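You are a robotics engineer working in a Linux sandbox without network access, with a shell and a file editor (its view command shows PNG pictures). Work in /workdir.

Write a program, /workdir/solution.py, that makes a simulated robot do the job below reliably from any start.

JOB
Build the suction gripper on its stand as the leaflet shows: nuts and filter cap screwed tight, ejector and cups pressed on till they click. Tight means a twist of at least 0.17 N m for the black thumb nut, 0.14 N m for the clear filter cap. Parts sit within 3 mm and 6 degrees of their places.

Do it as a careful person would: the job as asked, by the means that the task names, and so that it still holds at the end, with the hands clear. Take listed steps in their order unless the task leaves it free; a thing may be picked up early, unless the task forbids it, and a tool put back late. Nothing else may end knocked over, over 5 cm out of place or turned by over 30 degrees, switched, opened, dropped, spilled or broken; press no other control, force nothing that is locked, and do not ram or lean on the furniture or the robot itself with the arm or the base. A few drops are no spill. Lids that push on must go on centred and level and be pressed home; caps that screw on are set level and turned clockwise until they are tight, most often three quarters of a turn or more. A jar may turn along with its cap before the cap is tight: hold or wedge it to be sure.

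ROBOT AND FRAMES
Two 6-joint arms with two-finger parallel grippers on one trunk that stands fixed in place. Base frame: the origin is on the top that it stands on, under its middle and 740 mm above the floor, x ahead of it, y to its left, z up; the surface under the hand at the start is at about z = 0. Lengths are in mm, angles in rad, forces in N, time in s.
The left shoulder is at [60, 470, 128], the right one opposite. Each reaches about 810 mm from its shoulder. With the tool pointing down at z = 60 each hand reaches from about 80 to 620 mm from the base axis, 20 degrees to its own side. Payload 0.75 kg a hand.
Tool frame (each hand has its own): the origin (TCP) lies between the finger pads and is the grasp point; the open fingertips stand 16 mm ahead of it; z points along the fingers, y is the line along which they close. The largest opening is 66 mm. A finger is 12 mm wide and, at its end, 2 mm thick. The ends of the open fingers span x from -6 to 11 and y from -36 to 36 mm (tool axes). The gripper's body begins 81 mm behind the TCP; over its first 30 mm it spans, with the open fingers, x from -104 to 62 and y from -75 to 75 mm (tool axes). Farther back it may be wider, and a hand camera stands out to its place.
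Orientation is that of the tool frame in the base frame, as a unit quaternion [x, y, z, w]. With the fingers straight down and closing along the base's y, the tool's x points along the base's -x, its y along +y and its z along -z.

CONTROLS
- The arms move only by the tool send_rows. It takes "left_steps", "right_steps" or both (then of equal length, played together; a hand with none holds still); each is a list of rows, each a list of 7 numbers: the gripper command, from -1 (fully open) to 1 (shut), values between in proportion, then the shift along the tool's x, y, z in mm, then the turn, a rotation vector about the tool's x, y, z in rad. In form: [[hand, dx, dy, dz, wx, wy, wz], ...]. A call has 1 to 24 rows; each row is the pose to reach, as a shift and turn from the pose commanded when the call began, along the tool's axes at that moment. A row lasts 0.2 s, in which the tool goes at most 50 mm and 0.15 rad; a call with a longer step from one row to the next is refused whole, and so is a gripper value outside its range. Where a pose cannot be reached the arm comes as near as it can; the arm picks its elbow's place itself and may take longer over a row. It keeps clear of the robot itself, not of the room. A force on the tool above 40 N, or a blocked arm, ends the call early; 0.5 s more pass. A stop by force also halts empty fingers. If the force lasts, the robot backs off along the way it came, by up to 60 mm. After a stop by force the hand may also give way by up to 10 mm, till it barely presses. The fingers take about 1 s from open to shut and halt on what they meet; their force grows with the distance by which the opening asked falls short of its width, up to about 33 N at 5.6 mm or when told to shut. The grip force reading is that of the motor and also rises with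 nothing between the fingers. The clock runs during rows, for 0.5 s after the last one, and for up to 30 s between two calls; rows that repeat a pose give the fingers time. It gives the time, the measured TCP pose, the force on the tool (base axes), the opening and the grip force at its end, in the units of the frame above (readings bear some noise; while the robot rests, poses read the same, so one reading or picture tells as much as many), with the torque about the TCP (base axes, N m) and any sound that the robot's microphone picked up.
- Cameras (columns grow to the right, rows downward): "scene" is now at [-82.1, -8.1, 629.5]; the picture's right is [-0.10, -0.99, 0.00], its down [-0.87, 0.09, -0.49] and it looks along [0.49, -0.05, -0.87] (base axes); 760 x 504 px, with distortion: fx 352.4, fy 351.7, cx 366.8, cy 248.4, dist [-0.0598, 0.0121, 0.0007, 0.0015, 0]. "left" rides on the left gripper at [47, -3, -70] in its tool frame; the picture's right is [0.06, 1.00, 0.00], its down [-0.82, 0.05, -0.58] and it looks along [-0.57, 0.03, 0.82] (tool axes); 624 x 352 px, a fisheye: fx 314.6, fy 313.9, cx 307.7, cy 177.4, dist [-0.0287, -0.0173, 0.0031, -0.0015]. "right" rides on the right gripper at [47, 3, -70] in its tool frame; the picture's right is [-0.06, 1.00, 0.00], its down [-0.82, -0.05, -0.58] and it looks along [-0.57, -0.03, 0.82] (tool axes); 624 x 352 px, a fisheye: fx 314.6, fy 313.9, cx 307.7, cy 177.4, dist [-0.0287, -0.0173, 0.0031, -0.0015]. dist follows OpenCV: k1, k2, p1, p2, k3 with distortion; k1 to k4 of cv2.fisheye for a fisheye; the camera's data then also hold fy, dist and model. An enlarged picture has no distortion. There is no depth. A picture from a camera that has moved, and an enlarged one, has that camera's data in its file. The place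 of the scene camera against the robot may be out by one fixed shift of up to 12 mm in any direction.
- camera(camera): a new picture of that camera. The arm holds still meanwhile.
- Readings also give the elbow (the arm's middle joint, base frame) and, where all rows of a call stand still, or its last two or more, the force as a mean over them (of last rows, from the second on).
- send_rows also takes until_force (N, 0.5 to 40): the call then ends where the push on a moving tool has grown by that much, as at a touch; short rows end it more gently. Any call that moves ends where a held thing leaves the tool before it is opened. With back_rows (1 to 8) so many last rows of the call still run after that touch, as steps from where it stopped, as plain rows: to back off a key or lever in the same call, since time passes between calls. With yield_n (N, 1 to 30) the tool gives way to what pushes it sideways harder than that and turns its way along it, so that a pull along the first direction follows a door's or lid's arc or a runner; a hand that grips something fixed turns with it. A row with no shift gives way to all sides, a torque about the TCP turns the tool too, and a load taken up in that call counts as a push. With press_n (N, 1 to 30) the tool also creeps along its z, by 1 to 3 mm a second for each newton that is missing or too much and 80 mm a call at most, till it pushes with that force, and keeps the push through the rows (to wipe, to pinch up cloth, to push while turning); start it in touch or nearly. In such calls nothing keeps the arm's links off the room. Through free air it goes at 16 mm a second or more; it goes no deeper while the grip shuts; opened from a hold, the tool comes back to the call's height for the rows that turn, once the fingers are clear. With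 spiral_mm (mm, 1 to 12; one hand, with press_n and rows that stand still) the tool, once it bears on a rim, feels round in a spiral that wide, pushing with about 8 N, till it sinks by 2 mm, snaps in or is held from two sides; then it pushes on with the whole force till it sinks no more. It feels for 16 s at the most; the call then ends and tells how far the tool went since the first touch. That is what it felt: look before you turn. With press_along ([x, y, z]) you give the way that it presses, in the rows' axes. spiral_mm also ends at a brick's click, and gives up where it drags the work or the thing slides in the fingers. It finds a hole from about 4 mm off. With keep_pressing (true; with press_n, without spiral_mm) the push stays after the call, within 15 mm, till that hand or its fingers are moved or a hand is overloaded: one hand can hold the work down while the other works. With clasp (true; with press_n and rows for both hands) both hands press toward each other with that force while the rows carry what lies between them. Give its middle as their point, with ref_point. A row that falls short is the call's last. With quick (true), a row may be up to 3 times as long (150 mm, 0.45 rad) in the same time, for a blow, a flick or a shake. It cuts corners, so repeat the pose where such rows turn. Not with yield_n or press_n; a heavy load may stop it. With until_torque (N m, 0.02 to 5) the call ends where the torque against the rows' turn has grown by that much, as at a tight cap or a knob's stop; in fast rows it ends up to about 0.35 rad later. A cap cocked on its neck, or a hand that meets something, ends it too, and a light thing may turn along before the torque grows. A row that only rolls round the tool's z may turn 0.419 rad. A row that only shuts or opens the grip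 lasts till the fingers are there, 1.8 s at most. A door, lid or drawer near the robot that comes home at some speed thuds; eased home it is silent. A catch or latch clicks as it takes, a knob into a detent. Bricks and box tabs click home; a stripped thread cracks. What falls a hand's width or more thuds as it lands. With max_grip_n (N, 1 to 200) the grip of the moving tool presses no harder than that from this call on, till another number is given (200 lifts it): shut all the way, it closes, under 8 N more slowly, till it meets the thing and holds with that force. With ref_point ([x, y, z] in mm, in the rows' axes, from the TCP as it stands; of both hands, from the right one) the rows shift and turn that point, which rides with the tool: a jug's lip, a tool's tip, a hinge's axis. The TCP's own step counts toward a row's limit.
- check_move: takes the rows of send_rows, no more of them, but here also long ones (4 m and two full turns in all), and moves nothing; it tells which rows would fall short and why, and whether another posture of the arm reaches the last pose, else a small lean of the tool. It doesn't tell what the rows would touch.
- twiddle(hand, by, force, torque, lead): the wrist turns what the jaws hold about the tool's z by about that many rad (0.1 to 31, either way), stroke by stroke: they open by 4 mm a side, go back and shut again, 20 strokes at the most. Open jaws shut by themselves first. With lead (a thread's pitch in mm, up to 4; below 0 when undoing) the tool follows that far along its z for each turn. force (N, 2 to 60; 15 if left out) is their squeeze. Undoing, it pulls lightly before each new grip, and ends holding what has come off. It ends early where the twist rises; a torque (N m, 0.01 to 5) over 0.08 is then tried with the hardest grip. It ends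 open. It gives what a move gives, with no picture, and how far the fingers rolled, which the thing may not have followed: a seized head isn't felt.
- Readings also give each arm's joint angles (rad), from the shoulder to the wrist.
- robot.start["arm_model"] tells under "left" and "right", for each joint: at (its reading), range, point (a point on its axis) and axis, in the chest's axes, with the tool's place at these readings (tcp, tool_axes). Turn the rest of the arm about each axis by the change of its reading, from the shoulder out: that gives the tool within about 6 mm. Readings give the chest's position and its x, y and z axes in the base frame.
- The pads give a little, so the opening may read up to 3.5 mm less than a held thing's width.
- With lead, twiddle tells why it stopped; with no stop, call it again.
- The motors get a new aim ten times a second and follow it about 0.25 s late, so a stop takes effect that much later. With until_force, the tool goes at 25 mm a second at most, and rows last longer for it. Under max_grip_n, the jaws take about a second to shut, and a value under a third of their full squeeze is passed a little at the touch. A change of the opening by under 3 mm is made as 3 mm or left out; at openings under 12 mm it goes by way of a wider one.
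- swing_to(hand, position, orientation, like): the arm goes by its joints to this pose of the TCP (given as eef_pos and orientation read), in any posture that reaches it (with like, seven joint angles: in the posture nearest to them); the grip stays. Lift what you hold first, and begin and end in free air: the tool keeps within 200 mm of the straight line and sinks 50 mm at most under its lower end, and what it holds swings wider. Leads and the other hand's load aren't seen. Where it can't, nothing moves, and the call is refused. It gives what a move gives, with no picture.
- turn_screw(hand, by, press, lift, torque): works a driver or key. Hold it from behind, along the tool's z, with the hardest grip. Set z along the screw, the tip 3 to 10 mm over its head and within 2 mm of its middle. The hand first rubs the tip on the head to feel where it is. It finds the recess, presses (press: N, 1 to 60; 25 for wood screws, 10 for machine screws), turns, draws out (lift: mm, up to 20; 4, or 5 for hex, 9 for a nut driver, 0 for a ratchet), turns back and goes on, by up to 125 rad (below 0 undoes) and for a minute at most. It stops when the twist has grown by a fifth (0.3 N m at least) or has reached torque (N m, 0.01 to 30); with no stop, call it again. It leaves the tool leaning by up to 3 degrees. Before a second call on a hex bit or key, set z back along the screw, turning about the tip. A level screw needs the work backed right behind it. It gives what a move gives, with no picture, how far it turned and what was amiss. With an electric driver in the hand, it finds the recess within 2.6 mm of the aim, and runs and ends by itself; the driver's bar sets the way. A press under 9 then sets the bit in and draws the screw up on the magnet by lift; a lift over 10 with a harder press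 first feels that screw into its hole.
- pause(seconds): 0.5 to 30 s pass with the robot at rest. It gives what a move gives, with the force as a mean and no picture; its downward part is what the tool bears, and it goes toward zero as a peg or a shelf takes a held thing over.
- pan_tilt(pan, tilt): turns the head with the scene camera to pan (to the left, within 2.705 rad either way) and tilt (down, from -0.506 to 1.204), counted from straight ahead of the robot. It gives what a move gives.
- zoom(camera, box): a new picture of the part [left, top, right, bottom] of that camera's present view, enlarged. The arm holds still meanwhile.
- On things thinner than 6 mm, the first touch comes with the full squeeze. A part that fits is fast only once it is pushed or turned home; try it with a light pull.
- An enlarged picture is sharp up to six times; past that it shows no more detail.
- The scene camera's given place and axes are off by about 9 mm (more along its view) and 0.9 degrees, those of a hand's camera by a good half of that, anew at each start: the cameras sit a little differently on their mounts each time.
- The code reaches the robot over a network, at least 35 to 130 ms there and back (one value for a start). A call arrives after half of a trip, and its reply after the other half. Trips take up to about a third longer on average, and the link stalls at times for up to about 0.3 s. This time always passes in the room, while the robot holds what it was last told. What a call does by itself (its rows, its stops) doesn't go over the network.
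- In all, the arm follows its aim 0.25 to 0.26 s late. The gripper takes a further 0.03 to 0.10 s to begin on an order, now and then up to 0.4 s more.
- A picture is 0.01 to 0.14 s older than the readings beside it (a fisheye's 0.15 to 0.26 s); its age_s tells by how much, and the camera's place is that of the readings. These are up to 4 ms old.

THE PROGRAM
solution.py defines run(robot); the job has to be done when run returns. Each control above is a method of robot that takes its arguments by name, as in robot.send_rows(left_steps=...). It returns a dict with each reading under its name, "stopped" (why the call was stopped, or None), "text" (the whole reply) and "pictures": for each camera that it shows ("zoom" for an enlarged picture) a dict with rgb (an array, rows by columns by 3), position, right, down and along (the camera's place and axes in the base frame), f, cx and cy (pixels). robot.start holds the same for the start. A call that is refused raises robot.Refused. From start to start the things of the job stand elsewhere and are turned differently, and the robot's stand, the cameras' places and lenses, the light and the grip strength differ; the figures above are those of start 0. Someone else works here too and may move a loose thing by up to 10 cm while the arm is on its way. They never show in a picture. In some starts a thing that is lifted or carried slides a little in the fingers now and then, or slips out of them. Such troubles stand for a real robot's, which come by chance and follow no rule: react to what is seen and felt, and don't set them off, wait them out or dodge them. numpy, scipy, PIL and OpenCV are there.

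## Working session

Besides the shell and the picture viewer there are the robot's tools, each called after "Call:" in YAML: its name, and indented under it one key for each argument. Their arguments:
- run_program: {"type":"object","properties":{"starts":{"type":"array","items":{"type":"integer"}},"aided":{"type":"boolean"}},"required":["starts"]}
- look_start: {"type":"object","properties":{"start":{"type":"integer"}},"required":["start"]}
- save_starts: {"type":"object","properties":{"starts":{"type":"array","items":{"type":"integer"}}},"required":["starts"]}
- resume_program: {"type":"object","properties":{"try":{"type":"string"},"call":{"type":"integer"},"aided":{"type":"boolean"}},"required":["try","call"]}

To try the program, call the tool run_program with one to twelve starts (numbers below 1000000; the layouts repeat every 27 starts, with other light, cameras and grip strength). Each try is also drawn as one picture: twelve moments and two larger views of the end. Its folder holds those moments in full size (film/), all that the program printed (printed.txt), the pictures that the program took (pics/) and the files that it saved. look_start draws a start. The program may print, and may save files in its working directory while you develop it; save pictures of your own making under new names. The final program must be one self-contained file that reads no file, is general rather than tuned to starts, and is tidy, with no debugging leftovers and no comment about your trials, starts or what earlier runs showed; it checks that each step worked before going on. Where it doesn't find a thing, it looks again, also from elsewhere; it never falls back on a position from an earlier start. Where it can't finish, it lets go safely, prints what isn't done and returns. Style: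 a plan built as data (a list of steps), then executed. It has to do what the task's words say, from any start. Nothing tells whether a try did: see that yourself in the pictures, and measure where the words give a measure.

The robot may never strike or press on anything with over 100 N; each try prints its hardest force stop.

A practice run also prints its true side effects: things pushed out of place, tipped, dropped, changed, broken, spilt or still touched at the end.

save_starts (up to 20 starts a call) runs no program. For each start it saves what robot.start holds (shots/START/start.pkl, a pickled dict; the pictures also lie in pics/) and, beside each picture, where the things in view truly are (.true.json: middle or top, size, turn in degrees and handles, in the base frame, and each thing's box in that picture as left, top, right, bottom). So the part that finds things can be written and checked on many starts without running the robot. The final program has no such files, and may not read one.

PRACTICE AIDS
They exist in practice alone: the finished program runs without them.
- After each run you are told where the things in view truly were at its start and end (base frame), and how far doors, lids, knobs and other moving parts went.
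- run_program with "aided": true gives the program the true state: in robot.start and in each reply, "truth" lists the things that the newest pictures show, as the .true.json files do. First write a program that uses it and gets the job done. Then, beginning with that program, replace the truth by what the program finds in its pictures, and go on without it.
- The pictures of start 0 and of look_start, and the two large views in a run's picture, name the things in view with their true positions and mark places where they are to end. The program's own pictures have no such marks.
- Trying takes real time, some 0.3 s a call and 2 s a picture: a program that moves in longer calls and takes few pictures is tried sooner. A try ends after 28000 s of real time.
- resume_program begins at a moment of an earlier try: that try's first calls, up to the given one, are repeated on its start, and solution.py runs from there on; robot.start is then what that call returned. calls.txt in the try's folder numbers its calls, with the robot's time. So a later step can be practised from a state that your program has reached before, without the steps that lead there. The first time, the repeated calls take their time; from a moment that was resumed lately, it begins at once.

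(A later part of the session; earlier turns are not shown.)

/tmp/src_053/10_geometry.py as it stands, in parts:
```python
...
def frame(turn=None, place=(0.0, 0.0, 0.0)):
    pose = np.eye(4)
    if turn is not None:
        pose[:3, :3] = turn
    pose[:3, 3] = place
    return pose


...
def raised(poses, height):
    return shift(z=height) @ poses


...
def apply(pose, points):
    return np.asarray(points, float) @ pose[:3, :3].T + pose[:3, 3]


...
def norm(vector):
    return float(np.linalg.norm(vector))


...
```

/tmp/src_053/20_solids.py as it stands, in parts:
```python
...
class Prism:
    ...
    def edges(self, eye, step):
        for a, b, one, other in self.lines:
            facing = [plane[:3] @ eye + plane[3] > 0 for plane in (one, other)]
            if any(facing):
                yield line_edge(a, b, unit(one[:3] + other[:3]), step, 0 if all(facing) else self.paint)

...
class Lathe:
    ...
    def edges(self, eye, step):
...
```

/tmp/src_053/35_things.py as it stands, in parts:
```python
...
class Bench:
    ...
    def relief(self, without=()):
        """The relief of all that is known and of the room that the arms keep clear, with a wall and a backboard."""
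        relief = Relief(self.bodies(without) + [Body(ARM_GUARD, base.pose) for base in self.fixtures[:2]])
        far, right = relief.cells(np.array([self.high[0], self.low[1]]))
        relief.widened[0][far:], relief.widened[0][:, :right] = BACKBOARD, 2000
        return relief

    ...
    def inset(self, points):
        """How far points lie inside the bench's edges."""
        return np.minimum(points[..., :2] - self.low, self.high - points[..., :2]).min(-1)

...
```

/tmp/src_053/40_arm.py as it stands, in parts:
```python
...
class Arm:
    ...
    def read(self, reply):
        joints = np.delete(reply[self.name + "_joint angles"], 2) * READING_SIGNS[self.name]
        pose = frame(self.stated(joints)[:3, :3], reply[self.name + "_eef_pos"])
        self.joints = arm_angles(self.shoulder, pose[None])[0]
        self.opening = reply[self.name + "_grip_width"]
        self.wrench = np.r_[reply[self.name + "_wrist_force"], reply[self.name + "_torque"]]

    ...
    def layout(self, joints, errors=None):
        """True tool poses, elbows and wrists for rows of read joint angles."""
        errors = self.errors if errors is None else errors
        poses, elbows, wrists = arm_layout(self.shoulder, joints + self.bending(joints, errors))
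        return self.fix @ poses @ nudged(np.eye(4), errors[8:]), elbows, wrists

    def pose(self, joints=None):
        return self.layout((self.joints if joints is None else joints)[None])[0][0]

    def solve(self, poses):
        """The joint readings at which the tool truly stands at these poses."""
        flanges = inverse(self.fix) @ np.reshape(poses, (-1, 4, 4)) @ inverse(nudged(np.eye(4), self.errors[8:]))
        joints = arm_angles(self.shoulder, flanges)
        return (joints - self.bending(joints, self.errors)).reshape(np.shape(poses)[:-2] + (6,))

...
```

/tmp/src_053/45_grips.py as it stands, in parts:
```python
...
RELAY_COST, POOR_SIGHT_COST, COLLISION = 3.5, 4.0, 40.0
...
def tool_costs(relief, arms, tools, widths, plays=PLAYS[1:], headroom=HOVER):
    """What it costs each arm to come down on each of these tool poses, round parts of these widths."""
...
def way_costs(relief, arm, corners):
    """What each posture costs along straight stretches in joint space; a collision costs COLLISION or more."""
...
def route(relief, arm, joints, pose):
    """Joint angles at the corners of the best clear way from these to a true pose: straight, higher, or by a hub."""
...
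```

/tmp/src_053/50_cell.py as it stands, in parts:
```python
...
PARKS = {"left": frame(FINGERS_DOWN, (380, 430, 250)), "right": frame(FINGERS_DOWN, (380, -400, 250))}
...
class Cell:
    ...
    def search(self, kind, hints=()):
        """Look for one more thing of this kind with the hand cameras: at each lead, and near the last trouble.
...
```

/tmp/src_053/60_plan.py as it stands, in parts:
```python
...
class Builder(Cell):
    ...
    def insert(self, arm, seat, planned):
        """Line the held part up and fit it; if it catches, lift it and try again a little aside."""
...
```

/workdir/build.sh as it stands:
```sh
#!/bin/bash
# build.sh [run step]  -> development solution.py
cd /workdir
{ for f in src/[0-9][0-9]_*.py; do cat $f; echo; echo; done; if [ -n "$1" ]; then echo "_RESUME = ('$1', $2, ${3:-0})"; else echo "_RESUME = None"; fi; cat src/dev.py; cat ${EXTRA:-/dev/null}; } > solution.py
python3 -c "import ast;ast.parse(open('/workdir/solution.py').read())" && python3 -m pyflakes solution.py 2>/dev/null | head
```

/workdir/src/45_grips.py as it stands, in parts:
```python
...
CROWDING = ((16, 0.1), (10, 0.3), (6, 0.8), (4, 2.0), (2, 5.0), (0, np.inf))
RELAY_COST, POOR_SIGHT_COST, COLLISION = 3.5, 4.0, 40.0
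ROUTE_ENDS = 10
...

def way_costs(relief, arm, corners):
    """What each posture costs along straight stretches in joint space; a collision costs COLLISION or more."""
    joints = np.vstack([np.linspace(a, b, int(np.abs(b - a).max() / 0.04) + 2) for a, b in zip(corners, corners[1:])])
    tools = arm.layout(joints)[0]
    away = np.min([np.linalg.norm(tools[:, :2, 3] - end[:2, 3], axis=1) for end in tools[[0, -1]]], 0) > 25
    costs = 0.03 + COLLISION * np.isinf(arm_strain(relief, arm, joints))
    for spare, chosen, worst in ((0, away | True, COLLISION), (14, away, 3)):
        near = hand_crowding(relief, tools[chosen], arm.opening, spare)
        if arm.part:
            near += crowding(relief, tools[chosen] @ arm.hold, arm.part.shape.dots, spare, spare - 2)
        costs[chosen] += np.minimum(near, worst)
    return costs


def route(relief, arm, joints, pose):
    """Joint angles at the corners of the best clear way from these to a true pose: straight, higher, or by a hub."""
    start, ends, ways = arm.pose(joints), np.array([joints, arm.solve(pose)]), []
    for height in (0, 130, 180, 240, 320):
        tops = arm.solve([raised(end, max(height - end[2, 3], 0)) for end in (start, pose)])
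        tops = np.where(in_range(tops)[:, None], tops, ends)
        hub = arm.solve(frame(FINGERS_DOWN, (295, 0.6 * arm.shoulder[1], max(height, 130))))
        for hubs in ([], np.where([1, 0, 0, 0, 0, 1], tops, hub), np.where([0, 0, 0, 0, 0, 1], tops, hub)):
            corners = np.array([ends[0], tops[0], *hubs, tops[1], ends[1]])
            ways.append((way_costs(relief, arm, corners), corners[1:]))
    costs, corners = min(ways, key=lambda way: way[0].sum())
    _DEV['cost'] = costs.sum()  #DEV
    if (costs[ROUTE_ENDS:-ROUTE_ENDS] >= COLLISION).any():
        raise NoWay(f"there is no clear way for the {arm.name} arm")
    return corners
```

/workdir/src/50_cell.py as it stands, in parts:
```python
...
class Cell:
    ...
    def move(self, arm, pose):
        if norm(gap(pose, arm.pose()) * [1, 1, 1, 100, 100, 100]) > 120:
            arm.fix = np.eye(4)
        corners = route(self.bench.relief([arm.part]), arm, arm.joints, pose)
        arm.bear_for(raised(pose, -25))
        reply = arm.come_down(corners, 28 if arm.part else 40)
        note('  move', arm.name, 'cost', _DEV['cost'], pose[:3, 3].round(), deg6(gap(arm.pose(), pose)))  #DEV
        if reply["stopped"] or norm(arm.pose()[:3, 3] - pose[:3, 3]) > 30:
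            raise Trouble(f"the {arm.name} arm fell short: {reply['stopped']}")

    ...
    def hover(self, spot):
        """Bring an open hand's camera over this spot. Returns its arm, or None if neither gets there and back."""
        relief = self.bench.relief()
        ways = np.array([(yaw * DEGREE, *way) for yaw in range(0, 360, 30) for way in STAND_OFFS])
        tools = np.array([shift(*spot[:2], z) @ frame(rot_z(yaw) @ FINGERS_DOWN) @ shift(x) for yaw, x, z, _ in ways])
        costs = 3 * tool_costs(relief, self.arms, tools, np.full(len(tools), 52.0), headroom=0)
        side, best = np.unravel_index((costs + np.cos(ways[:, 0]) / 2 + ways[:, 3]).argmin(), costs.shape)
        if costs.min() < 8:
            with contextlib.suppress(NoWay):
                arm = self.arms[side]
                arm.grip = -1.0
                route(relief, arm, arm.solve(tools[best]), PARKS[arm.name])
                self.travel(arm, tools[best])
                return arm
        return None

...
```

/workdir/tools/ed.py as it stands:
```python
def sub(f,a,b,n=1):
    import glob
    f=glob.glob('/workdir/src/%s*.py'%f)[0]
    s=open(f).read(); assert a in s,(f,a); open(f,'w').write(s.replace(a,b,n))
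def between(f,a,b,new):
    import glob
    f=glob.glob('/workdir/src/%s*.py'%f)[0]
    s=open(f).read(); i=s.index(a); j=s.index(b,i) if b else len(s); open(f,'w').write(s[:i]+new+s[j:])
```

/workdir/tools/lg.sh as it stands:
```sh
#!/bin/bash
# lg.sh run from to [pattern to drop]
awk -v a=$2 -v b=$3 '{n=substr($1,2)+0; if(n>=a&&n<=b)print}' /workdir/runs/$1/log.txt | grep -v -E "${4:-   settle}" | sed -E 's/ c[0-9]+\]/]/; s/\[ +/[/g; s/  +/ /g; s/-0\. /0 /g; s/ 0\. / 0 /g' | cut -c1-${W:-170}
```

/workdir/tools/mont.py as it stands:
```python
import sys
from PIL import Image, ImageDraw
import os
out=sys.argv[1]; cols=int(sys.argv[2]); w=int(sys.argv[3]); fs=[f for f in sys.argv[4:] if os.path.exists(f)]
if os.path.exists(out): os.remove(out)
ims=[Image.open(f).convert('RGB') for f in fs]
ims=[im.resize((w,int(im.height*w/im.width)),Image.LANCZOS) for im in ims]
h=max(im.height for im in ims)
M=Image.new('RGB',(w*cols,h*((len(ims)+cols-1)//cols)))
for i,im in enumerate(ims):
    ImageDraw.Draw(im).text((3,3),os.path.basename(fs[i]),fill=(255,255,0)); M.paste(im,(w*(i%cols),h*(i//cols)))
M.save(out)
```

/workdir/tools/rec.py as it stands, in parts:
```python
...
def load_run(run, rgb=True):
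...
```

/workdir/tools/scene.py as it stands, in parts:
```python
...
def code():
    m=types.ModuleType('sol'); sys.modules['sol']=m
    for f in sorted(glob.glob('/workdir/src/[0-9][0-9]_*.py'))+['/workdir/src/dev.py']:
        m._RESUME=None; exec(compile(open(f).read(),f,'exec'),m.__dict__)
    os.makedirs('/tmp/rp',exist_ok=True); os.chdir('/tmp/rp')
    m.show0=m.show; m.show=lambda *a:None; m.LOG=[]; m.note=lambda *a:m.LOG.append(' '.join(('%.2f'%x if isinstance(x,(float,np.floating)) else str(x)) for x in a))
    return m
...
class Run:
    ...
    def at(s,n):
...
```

```bash
cd /workdir; cat > /tmp/t25.py <<'EOF'
import sys; sys.path.insert(0,'/workdir/tools')
from scene import *
m=code(); R=Run(m,sys.argv[1]); side=sys.argv[2]
for n in range(int(sys.argv[3]),int(sys.argv[4])):
    c=R.calls[n]; r=c[3]
    if c[1]=='send_rows':
        rows=c[2].get(side+'_steps'); prev=R.calls[n-1][3]
        T=m.frame(m.Rotation.from_quat(prev[side+'_orientation']).as_matrix(),prev[side+'_eef_pos'])
        print(n,c[1],len(rows or []),np.round(r[side+'_eef_pos']),r[side+'_grip_width'],r.get('heard'))
        if rows: print('    ',[m.apply(T,np.array(x[1:4])).round().astype(int).tolist() for x in rows])
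b,arm,v=R.at(max(k for k in R.looks if k<int(sys.argv[3])+2)); print(b.bench.low,b.bench.high)
EOF
python3 /tmp/t25.py 053_start136 right 680 684; python3 /tmp/t25.py 053_start136 right 608 610; ls runs/053_start136/dbg | grep -n "069[0-9]"
```

```text
140:0694_survey.jpg
141:0698_search229.jpg
142:0698_search403.jpgTraceback (most recent call last):
  File "/tmp/t25.py", line 8, in <module>
    T=m.frame(m.Rotation.from_quat(prev[side+'_orientation']).as_matrix(),prev[side+'_eef_pos'])
                                   ~~~~^^^^^^^^^^^^^^^^^^^^^
KeyError: 'right_orientation'
Traceback (most recent call last):
  File "/tmp/t25.py", line 8, in <module>
    T=m.frame(m.Rotation.from_quat(prev[side+'_orientation']).as_matrix(),prev[side+'_eef_pos'])
                                   ~~~~^^^^^^^^^^^^^^^^^^^^^
KeyError: 'right_orientation'
```

```bash
cd /workdir; sed -i 's/prev=R.calls\[n-1\]\[3\]/prev=[R.calls[k][3] for k in range(1,n) if side+"_orientation" in R.calls[k][3]][-1]/' /tmp/t25.py; python3 /tmp/t25.py 053_start136 right 680 684; python3 /tmp/t25.py 053_start136 right 608 610
```

```text
681 send_rows 10 [  85. -146.   69.] 15.2 None
     [[85, -143, 15], [83, -138, 22], [83, -139, 30], [83, -139, 39], [84, -139, 47], [84, -139, 56], [84, -139, 64], [84, -140, 72], [84, -140, 77], [84, -140, 77]]
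682 send_rows 24 [ -22. -182.  121.] 0.0 thud
     [[85, -152, 56], [68, -161, 61], [49, -168, 68], [28, -175, 77], [7, -180, 88], [-16, -184, 102], [-37, -188, 118], [-30, -186, 118], [-22, -183, 118], [-15, -182, 118], [-8, -180, 118], [-1, -178, 118], [7, -177, 117], [14, -176, 117], [21, -175, 117], [29, -174, 117], [36, -173, 117], [44, -173, 117], [51, -172, 117], [59, -172, 118], [66, -172, 118], [73, -172, 118], [81, -173, 118], [88, -173, 118]]
683 send_rows 6 [ -22. -181.  160.] 0.0 thud, thud, thud, thud
     [[-23, -180, 127], [-23, -178, 138], [-23, -178, 150], [-23, -179, 161], [-23, -179, 167], [-23, -179, 167]]
[ -92. -568.] [716. 624.]
609 send_rows 11 [ 521. -138.   76.] 2.3 None
     [[520, -136, 24], [523, -135, 32], [524, -134, 40], [524, -134, 49], [524, -134, 57], [524, -134, 65], [523, -134, 74], [523, -134, 82], [523, -134, 90], [523, -134, 94], [523, -134, 94]]
[ -92. -568.] [716. 624.]
```

View /workdir/runs/053_start136/dbg/0694_survey.jpg

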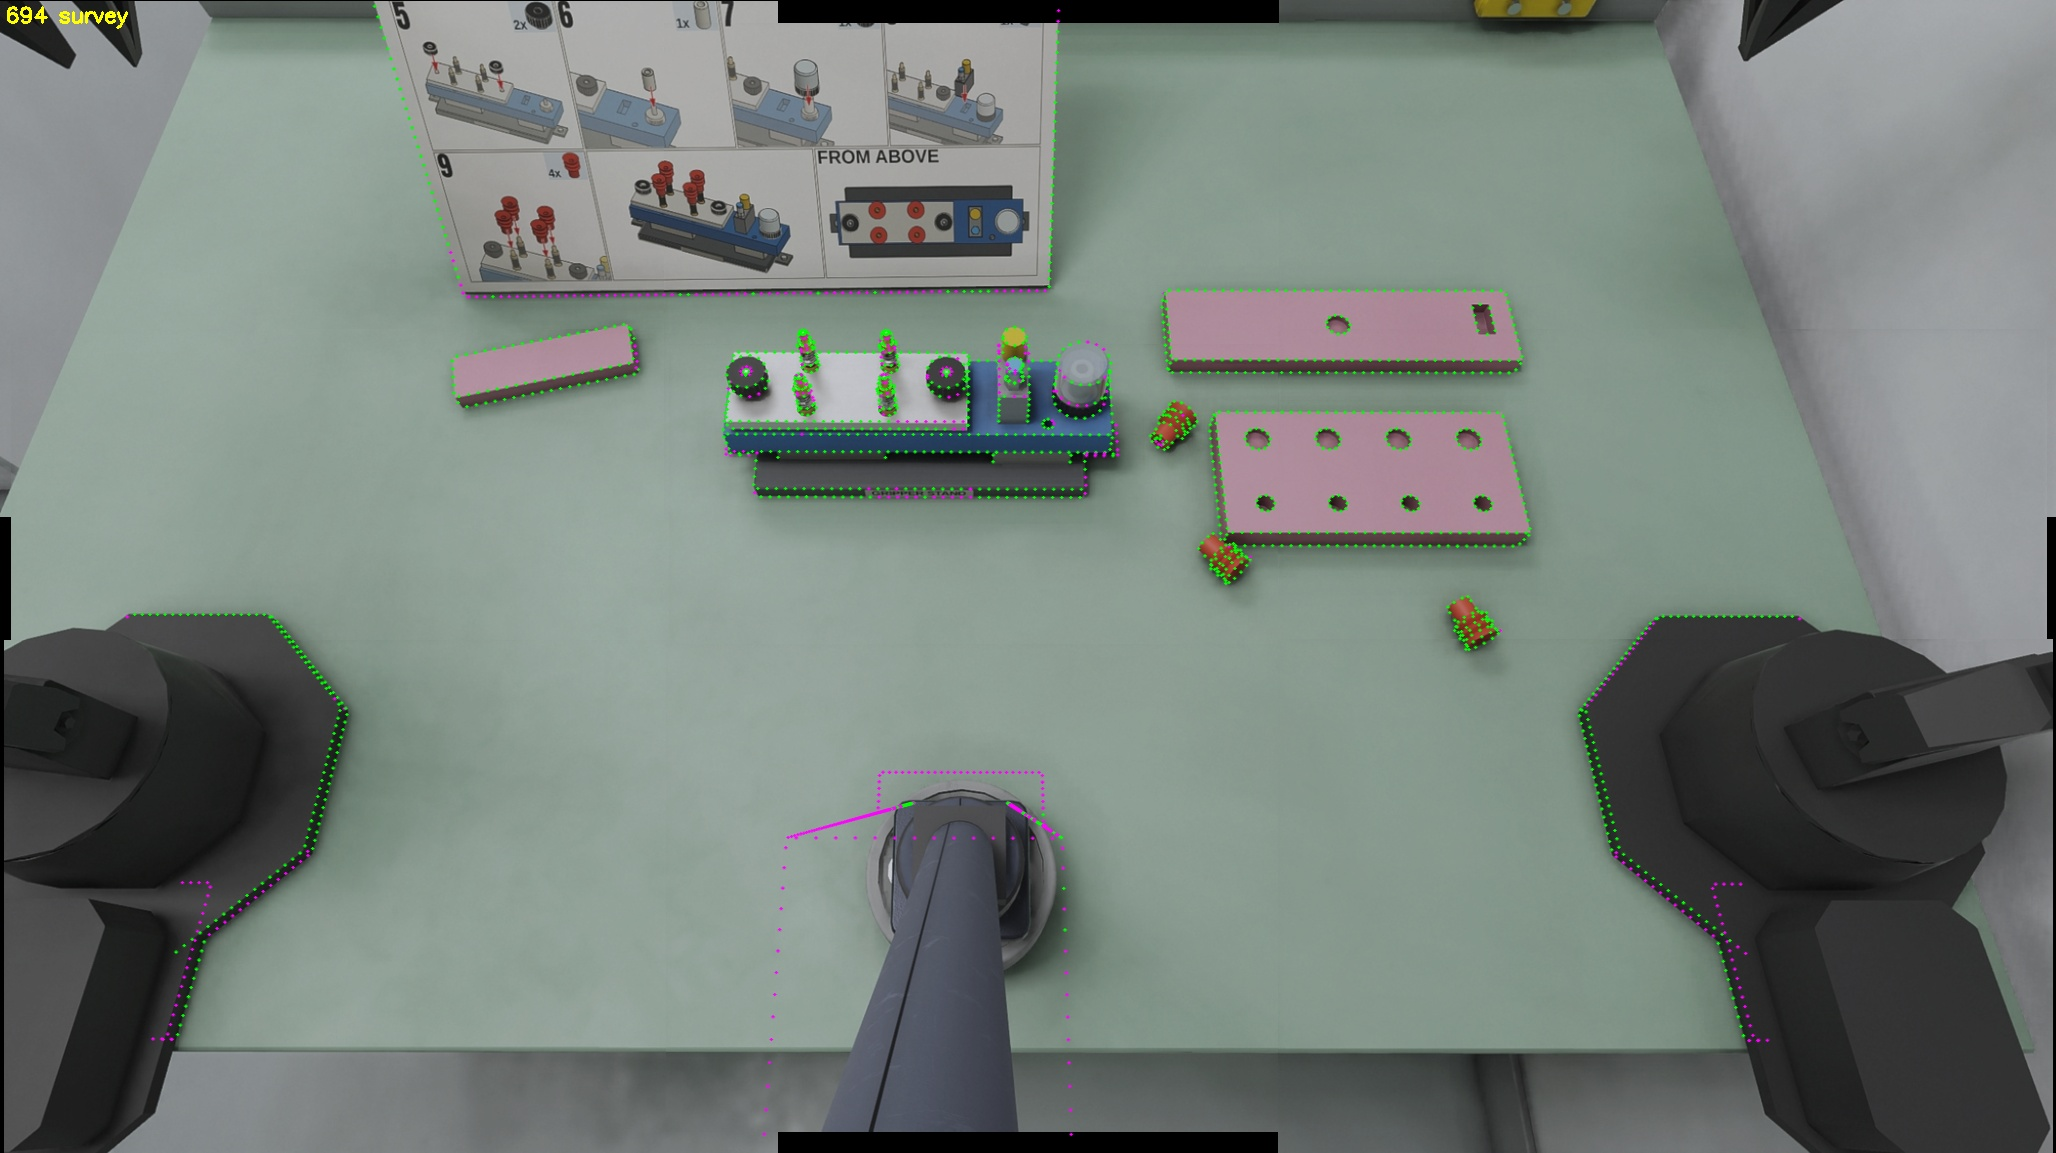

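```bash
cd /workdir; cat > /tmp/slips.py <<'EOF'
import sys,re,glob,os; sys.path.insert(0,'/workdir/tools')
from scene import *
m=code()
for log in sorted(glob.glob('/workdir/runs/*/log.txt')):
    run=log.split('/')[-2]; L=open(log).read().split('\n')
    ev=[(int(re.match(r'\[(\d+)',l).group(1)),re.search(r'the (\w+) slipped',l).group(1),i) for i,l in enumerate(L) if 'TROUBLE' in l and 'slipped out' in l]
    if not ev or int(run[:3])<20: continue
    try: start,calls=load_run(run,False)
    except Exception as e: continue
    C={c[0]:c for c in calls}
    for n,name,i in ev:
        if n not in C or C[n][1]!='send_rows': print(run,n,name,'?'); continue
        side='left' if 'left_steps' in C[n][2] else 'right'; r=C[n][3]
        shut=[l for l in L[:i] if '  shut' in l]
        t0=int(re.match(r'\[\d+ (\d+)s',shut[-1]).group(1)) if shut else 0
        pos=np.array(r[side+'_eef_pos'])
        def of(T): return [np.array(t['centre']) for t in (T or []) if name in t['name'].split() and 'holder' not in t['name'] and 'rest' not in t['name'] and not (name=='filter' and 'cap' in t['name'])]
        before=of(start.get('truth'))+[p for k in C if k<n for p in of(C[k][3].get('truth'))]
        after=[p for k in range(n,n+30) if k in C for p in of(C[k][3].get('truth'))]
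        new=[p for p in after if all(np.linalg.norm(p-q)>3 for q in before[-400:])]
        d=np.linalg.norm(new[-1][:2]-pos[:2]) if new else np.nan
        print(run,n,name,'dt %.0f'%(r['time']-t0),'at',pos.round().astype(int),'->',new[-1].round().astype(int) if new else None,'%.0f'%d)
EOF
python3 /tmp/slips.py 2>&1 | tail -70
```

```text
020_start3 256 keeper dt 4 at [234 246 104] -> None nan
026_start5 458 cup dt 36 at [285  43  78] -> None nan
028_start5 670 cup dt 6 at [209 -41 107] -> None nan
031_start34 1336 filter dt 156 at [ 172 -107   63] -> [ 168 -106   68] 4
031_start35 757 cap dt 216 at [267 -81 109] -> [301 -71 127] 35
031_start40 172 plunger dt 54 at [310 101  71] -> [314  88  98] 13
031_start40 770 plunger dt 4 at [158  10  92] -> [169  42   7] 34
031_start40 947 plunger dt 5 at [178 140 130] -> [290 102  64] 118
033_start57 182 plunger dt 6 at [ 390 -298  205] -> [ 400 -235    7] 64
035_start54 733 cup dt 4 at [ 348 -386  131] -> [297  -8 102] 381
035_start59 675 cup dt 5 at [ 404 -149  166] -> [ 420 -110   10] 42
035_start59 1629 cup dt 6 at [265 -11 171] -> [369 430 283] 453
035_start61 209 keeper dt 3 at [387 290  85] -> [296  71  99] 238
035_start61 580 ejector dt 3 at [  94 -165   73] -> [293 -29 105] 241
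035_start61 898 cup dt 3 at [152 -93  73] -> [153  82  11] 175
035_start61 948 cup dt 2 at [146 100  68] -> [132  99  14] 14
035_start62 187 plunger dt 5 at [ 341 -356  212] -> [ 327 -325    7] 34
035_start62 731 cup dt 10 at [294 246 294] -> [322 203  10] 51
035_start65 463 filter dt 2 at [ 478 -374   76] -> [ 486 -360    7] 16
036_start55 825 cup dt 24 at [270  38  87] -> [276  46 114] 10
038_start62 39 cup dt 7 at [ 223 -101  117] -> [  81 -157   10] 152
038_start88 37 manifold dt 2 at [ 83 181  70] -> [295  28  70] 261
038_start90 57 cup dt 2 at [ 199 -118   80] -> [ 199 -126   10] 9
038_start90 193 plunger dt 5 at [157 -57 141] -> [106 -18   7] 64
040_start90 236 plunger dt 5 at [ 100 -124  114] -> [ 11 152   7] 291
040_start90 335 plunger dt 2 at [  0 147  60] -> None nan
041_start112 38 cup dt 7 at [ 52 132  99] -> [ 18 198  10] 74
041_start112 85 plunger dt 2 at [ -39 -125   96] -> [  60 -130    7] 99
042_start112 59 manifold dt 5 at [  3 276 232] -> [195  28  64] 314
044_start112 353 keeper dt 4 at [271 195 127] -> [195  72  94] 145
046_start14 39 cup dt 5 at [177 116  79] -> [ 36 156  10] 147
046_start21 919 cup dt 5 at [170  94 162] -> [311  46 109] 149
050_start126 92 plunger dt 5 at [199  46  98] -> [310  96  81] 122
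050_start126 254 keeper dt 2 at [347 322  77] -> [295  72 100] 256
050_start128 629 cup dt 6 at [ 347 -243  136] -> [280  97 102] 346
050_start129 769 cup dt 3 at [128 -88  67] -> [146 -64  10] 30
050_start129 790 cup dt 6 at [128 -69 169] -> [312  47 109] 217
053_start136 609 ejector dt 3 at [ 521 -138   76] -> [163   0  10] 383
053_start136 682 cup dt 6 at [ -22 -182  121] -> [-530  130 -505] 596
053_start138 456 filter dt 5 at [ 278 -132  123] -> [  41 -144    7] 237
```

```bash
cd /workdir; cat > /tmp/e.py <<'EOF'
exec(open('/workdir/tools/ed.py').read())
sub('45','''def way_costs(relief, arm, corners):
    """What each posture costs along straight stretches in joint space; a collision costs COLLISION or more."""
''','''def way_costs(bench, relief, arm, corners):
    """What each posture costs along straight stretches in joint space; a collision costs COLLISION or more.

    A part is best carried low and far from the bench's edges.
    """
''')
sub('45','''    for spare, chosen, worst in ((0, away''','''    if arm.part:
        costs += EDGE_COST * np.exp(-1.5 * bench.inset(tools[:, :3, 3]).clip(0) / tools[:, 2, 3].clip(20))
    for spare, chosen, worst in ((0, away''')
sub('45','def route(relief, arm, joints, pose):','def route(bench, arm, joints, pose):')
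sub('45','''    start, ends, ways = arm.pose(joints), np.array([joints, arm.solve(pose)]), []
''','''    relief, start, ends, ways = bench.relief([arm.part]), arm.pose(joints), np.array([joints, arm.solve(pose)]), []
''')
sub('45','way_costs(relief, arm, corners), corners[1:]','way_costs(bench, relief, arm, corners), corners[1:]')
sub('45','RELAY_COST, POOR_SIGHT_COST, COLLISION = 3.5, 4.0, 40.0','RELAY_COST, POOR_SIGHT_COST, EDGE_COST, COLLISION = 3.5, 4.0, 0.6, 40.0')
sub('50','route(self.bench.relief([arm.part]), arm, arm.joints, pose)','route(self.bench, arm, arm.joints, pose)')
sub('50','route(relief, arm, arm.solve(tools[best]), PARKS[arm.name])','route(self.bench, arm, arm.solve(tools[best]), PARKS[arm.name])')
sub('50','''        relief = self.bench.relief()
        ways = np.array([(yaw''','''        ways = np.array([(yaw''')
sub('50','tool_costs(relief, self.arms, tools, np.full(len(tools), 52.0), headroom=0)','tool_costs(self.bench.relief(), self.arms, tools, np.full(len(tools), 52.0), headroom=0)')
EOF
python3 /tmp/e.py; cat > /tmp/routes.py <<'EOF'
import sys,re,glob,os; sys.path.insert(0,'/workdir/tools')
from scene import *
m=code(); out=[]
variants=sys.argv[1].split(';')
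for run in sys.argv[2:]:
    R=Run(m,run); ks=sorted(R.looks)
    for n,n2 in zip(ks,ks[1:]):
        s,s2=R.looks[n],R.looks[n2]
        if s['held'] is None or s2['held']!=s['held'] or s['arm']!=s2['arm']: continue
        j1,j2=([a['joints'] for a in x['arms'] if a['name']==s['arm']][0] for x in (s,s2))
        if np.abs(j1-j2).max()<0.5: continue
        b,arm,view=R.at(n); arm.fix=np.eye(4); start=arm.solve(m.raised(arm.pose(),55)); pose=arm.pose(j2); row=[]
        for v in variants:
            exec(v)
            try: c=m.route(b.bench,arm,start,pose)
            except m.NoWay: row.append((np.nan,)*5); continue
            c=np.array([start,*c]); J=np.vstack([np.linspace(a,bb,int(np.abs(bb-a).max()/0.04)+2) for a,bb in zip(c,c[1:])]); T=arm.layout(J)[0]
            ins=b.bench.inset(T[:,:3,3]); risk=np.exp(-1.5*ins.clip(0)/T[:,2,3]); k=m.EDGE_COST; m.EDGE_COST=0
            plain=m.way_costs(b.bench,b.bench.relief([arm.part]),arm,c); m.EDGE_COST=k
            row.append((ins.min(),T[:,2,3].max(),risk.sum(),len(J),(plain-0.03).sum()))
        out.append(row)
        if row[0][2]>8: print(run,n,arm.part.kind.name,arm.pose()[:3,3].round(),np.round(row,1).tolist())
out=np.array(out); print(len(out)); np.set_printoptions(precision=2); print('min inset, top, risk, length, crowding'); print(np.nanmean(out,0)); print(np.nanmax(out,0)); print(np.isnan(out[:,:,0]).sum(0))
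EOF
time python3 /tmp/routes.py "m.EDGE_COST=0;m.EDGE_COST=0.6;m.EDGE_COST=2" 053_start135 053_start136 053_start138 053_start139 053_start144
```

```text
053_start135 747 cup [140.  86.  15.] [[224.0, 185.5, 9.8, 106.0, 0.0], [224.0, 143.0, 4.3, 96.0, 1.7], [224.0, 142.0, 1.4, 81.0, 6.9]]
053_start136 628 ejector [ 526. -149.   18.] [[190.5, 320.0, 18.8, 93.0, 0.0], [190.5, 135.1, 3.6, 99.0, 0.0], [190.5, 135.1, 3.6, 99.0, 0.0]]
053_start136 878 cup [145.  88.  14.] [[236.7, 186.3, 9.0, 107.0, 0.0], [236.7, 144.2, 3.9, 97.0, 1.5], [236.7, 142.6, 1.2, 80.0, 5.2]]
053_start138 36 manifold [ 71. 230.  20.] [[195.3, 320.0, 10.3, 53.0, 40.8], [195.3, 240.5, 6.6, 47.0, 42.0], [195.3, 157.1, 2.9, 79.0, 45.0]]
053_start138 143 plunger [ 298. -468.   41.] [[147.8, 213.8, 9.2, 65.0, 0.0], [147.8, 144.7, 4.5, 87.0, 0.0], [147.8, 144.7, 4.5, 87.0, 0.0]]
053_start138 495 filter [  23. -142.   11.] [[35.1, 130.0, 23.8, 109.0, 0.0], [147.2, 130.0, 2.1, 127.0, 0.0], [147.2, 130.0, 2.1, 127.0, 0.0]]
053_start138 624 ejector [  21. -160.   19.] [[141.4, 141.1, 11.4, 102.0, 0.5], [141.4, 141.1, 11.4, 102.0, 0.5], [141.4, 141.1, 11.4, 102.0, 0.5]]
053_start138 690 cup [ 178. -167.   14.] [[205.4, 320.0, 11.5, 71.0, 0.0], [293.6, 148.6, 1.9, 72.0, 0.1], [293.6, 148.6, 1.9, 72.0, 0.1]]
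053_start138 781 cup [  97. -137.   12.] [[95.8, 239.9, 16.8, 85.0, 0.0], [221.2, 147.6, 1.5, 93.0, 0.3], [221.2, 147.6, 1.5, 93.0, 0.3]]
053_start139 56 manifold [  1. 296.  18.] [[-3.9, 130.0, 34.0, 121.0, 0.4], [132.8, 130.0, 4.4, 151.0, 0.0], [132.8, 130.0, 4.4, 151.0, 0.0]]
053_start139 104 plunger [ -44. -128.   39.] [[63.8, 240.0, 25.3, 78.0, 0.0], [88.3, 152.6, 7.0, 108.0, 0.0], [88.3, 152.6, 7.0, 108.0, 0.0]]
053_start139 159 plunger [  40. -129.   37.] [[132.0, 186.2, 8.6, 59.0, 0.0], [132.0, 148.0, 4.5, 56.0, 0.1], [132.0, 148.0, 4.5, 56.0, 0.1]]
053_start139 186 plunger [ 491. -172.   44.] [[104.8, 320.0, 24.6, 108.0, 0.0], [104.5, 149.8, 9.2, 127.0, 0.0], [104.8, 143.4, 7.0, 121.0, 2.1]]
053_start139 551 ejector [  14. -160.   18.] [[140.6, 320.0, 23.5, 94.0, 0.0], [145.3, 143.0, 5.0, 126.0, 0.0], [145.3, 143.0, 5.0, 126.0, 0.0]]
053_start139 611 cup [ 21. 147.  14.] [[149.6, 240.0, 10.6, 55.0, 0.0], [152.4, 147.1, 3.6, 93.0, 0.0], [152.8, 147.1, 2.1, 93.0, 2.3]]
053_start139 697 cup [-30. 151.  14.] [[16.0, 320.0, 29.6, 78.0, 0.0], [99.8, 187.5, 11.8, 105.0, 0.0], [101.6, 141.3, 3.1, 105.0, 13.9]]
053_start144 135 plunger [ 487. -200.   38.] [[162.4, 180.0, 10.8, 106.0, 0.1], [164.8, 152.8, 5.5, 159.0, 0.0], [164.8, 152.8, 5.5, 159.0, 0.0]]
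053_start144 552 ejector [ 516. -315.   17.] [[134.6, 168.8, 8.5, 95.0, 0.2], [134.6, 168.8, 8.5, 95.0, 0.2], [135.6, 182.0, 6.2, 109.0, 1.5]]
053_start144 613 cup [  57. -142.   16.] [[177.4, 189.7, 8.6, 76.0, 0.0], [177.4, 148.5, 2.7, 114.0, 0.2], [177.4, 148.5, 2.7, 114.0, 0.2]]
90
min inset, top, risk, length, crowding
[[213.32 157.97   5.21  64.46   0.48]
 [219.3  132.68   2.47  68.1    0.64]
 [219.37 129.3    1.99  69.87   1.17]]
[[370.12 320.01  34.03 136.    40.8 ]
 [370.12 240.47  11.76 159.    42.  ]
 [370.12 181.99  11.38 161.    45.  ]]
[0 0 0]
real	1m38.833s
user	1m36.203s
sys	0m1.506s
```

```bash
cd /workdir; tools/lg.sh 053_start135 530 650 "settle|move|press|lower|follow|line up|refind|held" | cut -c1-130 | grep -v survey | head -50; ls runs/053_start135/dbg | grep -E "^0(579|582|608|632)"
```

```text
[532 922s] localise 0.70 msk [-1.4 0.5 0.3 -0.2 0.2 0.9]
[534 924s] localise 0.74 msk [-1.2 0 -0.1 -0.2 0.2 0.7]
[537 929s] localise 0.73 msk [-0.7 -0.4 0.1 0 -0.1 0.5]
[542 934s] localise 0.75 msk [-1.6 -0.7 -0.5 -0.3 0.2 0.4]
[542 934s] seen ejector [0.6 -0.1 8.6 1. 0.2 -0.3] TRUE+0.4,+0.5,-0.6/t1~0
[551 949s] localise 0.56 msk [-1.1 -0.9 -0.5 -0.4 0.1 0.5]
[551 949s] seen ejector [0. 0.2 4.6 7.9 -1.4 0.1] TRUE+0.7,+0.7,-1.3/t7~7
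[555 956s] localise 0.78 msk [-1.4 -0.9 -0.6 -0.2 0.4 0.2]
[555 956s] seen ejector [-2.8 3.3 27.8 9.2 -1.2 1. ] TRUE+0.4,+1.2,-0.3/t9~9
[555 956s] trial lift 23.41 lag 0.23 True
[556 956s] localise 0.79 msk [-1.4 -0.9 -0.5 -0.2 0.4 0.2]
[560 963s] localise 0.80 msk [-1.4 -1.4 0.4 -0.1 0 0 ]
[564 970s] localise 0.79 msk [-0.8 -0.3 -0.2 -0.2 0.5 0 ]
[568 978s] localise 0.79 msk [-0.8 0 -0.1 -0.1 0.4 0.1]
[572 982s] localise 0.76 msk [-1. -0.7 -0.5 -0.4 0.5 0.1]
[572 982s] seen ejector [0.7 0.2 8.3 0.6 -0.1 0.2] TRUE+0.4,+1.1,-1.3/t0~0
[579 993s] localise 0.70 msk [-1.2 -0.6 -0.6 -0.5 0.1 0.3]
[579 993s] seen ejector [0.1 0.1 5.2 7.8 -0.7 0.5] TRUE+1.3,+0.7,-0.9/t7~7
[582 998s] localise 0.40 msk [1.3 0.5 -3. 0.1 -0.3 0.3]
[582 998s] seen ejector [0.1 0.3 13.8 5.5 -0.5 0.5] TRUE+1.2,-0.6,-0.6/t5~5
[582 998s] trial lift 8.97 lag 0.38 False
[585 1005s] TROUBLE the ejector doesn't come free 
[595 1010s] plan right ejector 0.42 [294. -34. 73.] final w 40 tilts [1, 8]
[597 1016s] localise 0.73 msk [0.1 0.2 -0.7 0.1 0.2 -0.1]
[602 1073s] at grip [2.1 -1.1 1.8 0 0 0.1]
[603 1075s] shut 38.80 [0.8 -1.3 0.8 -0.2 0.4 0 ]
[608 1081s] localise 0.43 msk [-0.3 -1.4 -0.8 -0.3 0 -0.4]
[608 1081s] seen ejector [0.2 1.5 14.5 6. 0.9 0.5] TRUE+0.4,-1.6,-0.3/t6~6
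[608 1081s] trial lift 9.04 lag 0.00 False
[611 1087s] TROUBLE the ejector doesn't come free 
[621 1092s] plan right ejector 0.41 [294. -34. 74.] final w 40 tilts [6, 0]
[623 1106s] localise 0.88 mswlk [0.3 0.3 -0.8 -0.1 0.2 -0.1]
[627 1163s] at grip [0.7 0.3 -1.2 -0.1 0.2 0 ]
[628 1165s] shut 38.80 [0. -0.1 -2.4 -0.3 0.5 0 ]
[632 1169s] localise 0.78 mswlk [-0.1 -0.2 -0.5 -0.1 0.2 0.1]
[632 1169s] seen ejector [-0.2 0.5 15.9 6.4 -0.6 -0.2] TRUE+0.6,-0.4,-0.7/t7~6
[632 1169s] trial lift 9.94 lag -0.25 True
[635 1175s] localise 0.93 mswlk [0.6 0.8 -0.4 0.1 0 0. ]
[639 1182s] localise 0.93 mswlk [0. 1.1 0.6 0.1 0.1 0.1]
[641 1185s] localise 0.93 mswlk [-0.1 0.9 0.3 0.1 0.1 0 ]
[645 1189s] localise 0.93 mswlk [0.1 0.7 -0.5 0 0.1 0 ]
[645 1189s] seen ejector [0.4 -0.1 7.8 0.5 0.2 -0.1] TRUE-0.4,+0.3,-0.8/t1~0
[649 1197s] TEXT send_rows heard: snap
0579_held.jpg
0582_held.jpg
0608_held.jpg
0632_held.jpg
```

```bash
cd /workdir; d=runs/053_start135/dbg; python3 tools/mont.py /tmp/a.png 2 620 $d/0572_held.jpg $d/0579_held.jpg $d/0582_held.jpg $d/0608_held.jpg
```

```text
(no output)
```

View /tmp/a.png

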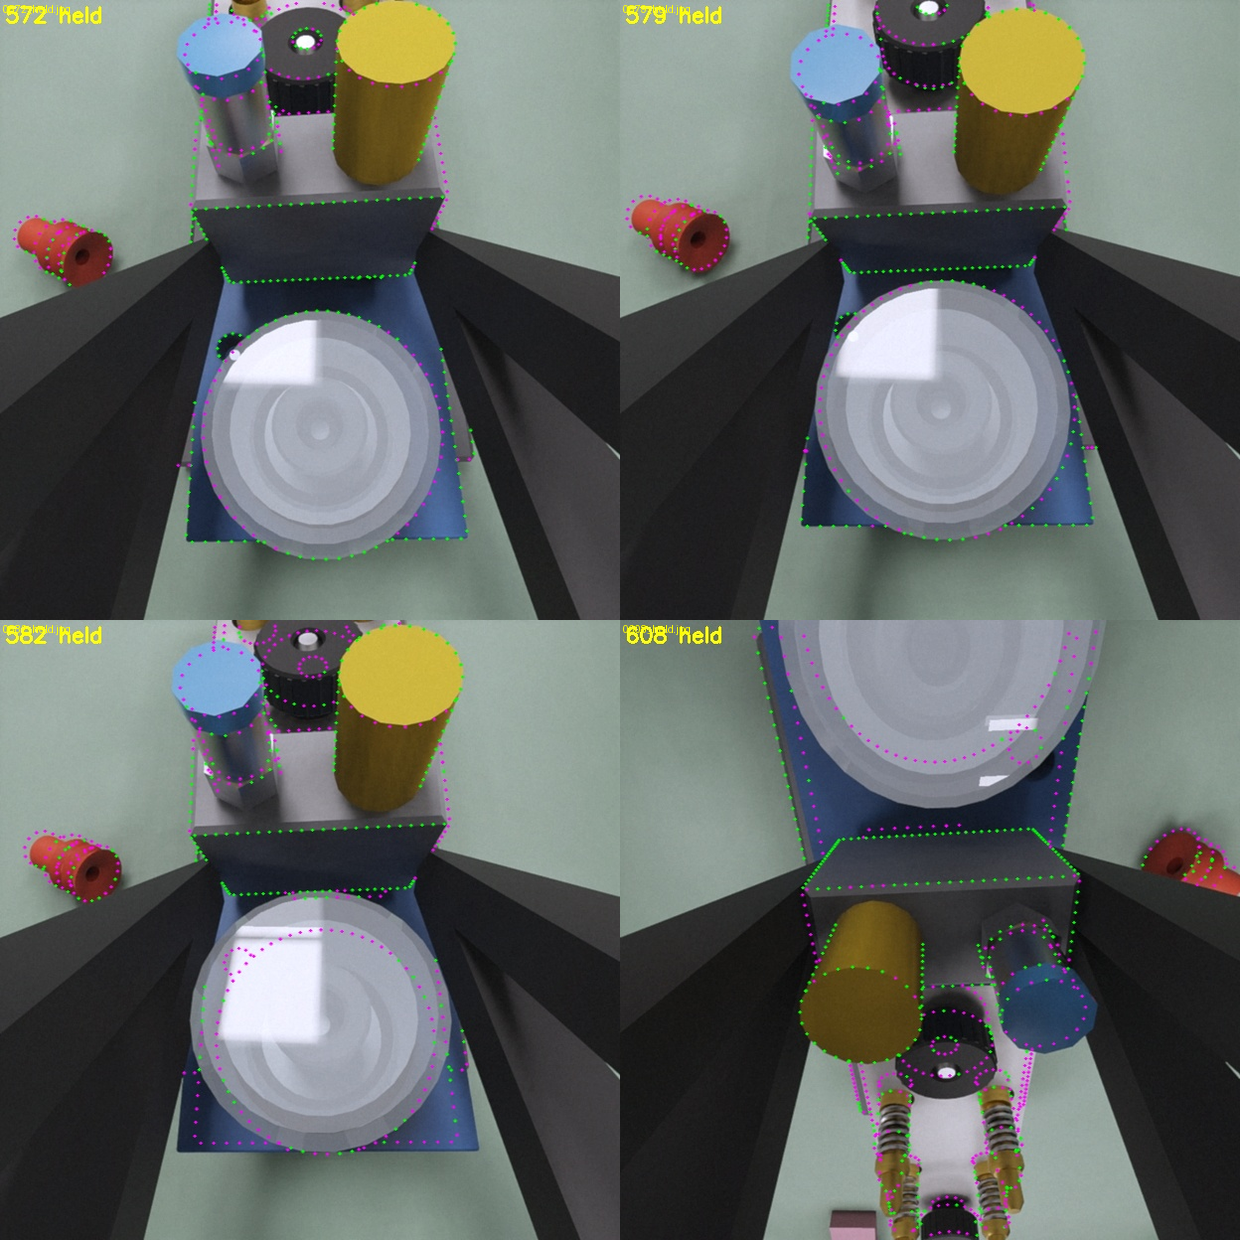

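```bash
cd /workdir; ./build.sh; rm -rf /tmp/src_054; cp -r src /tmp/src_054
```

```text
(no output)
```

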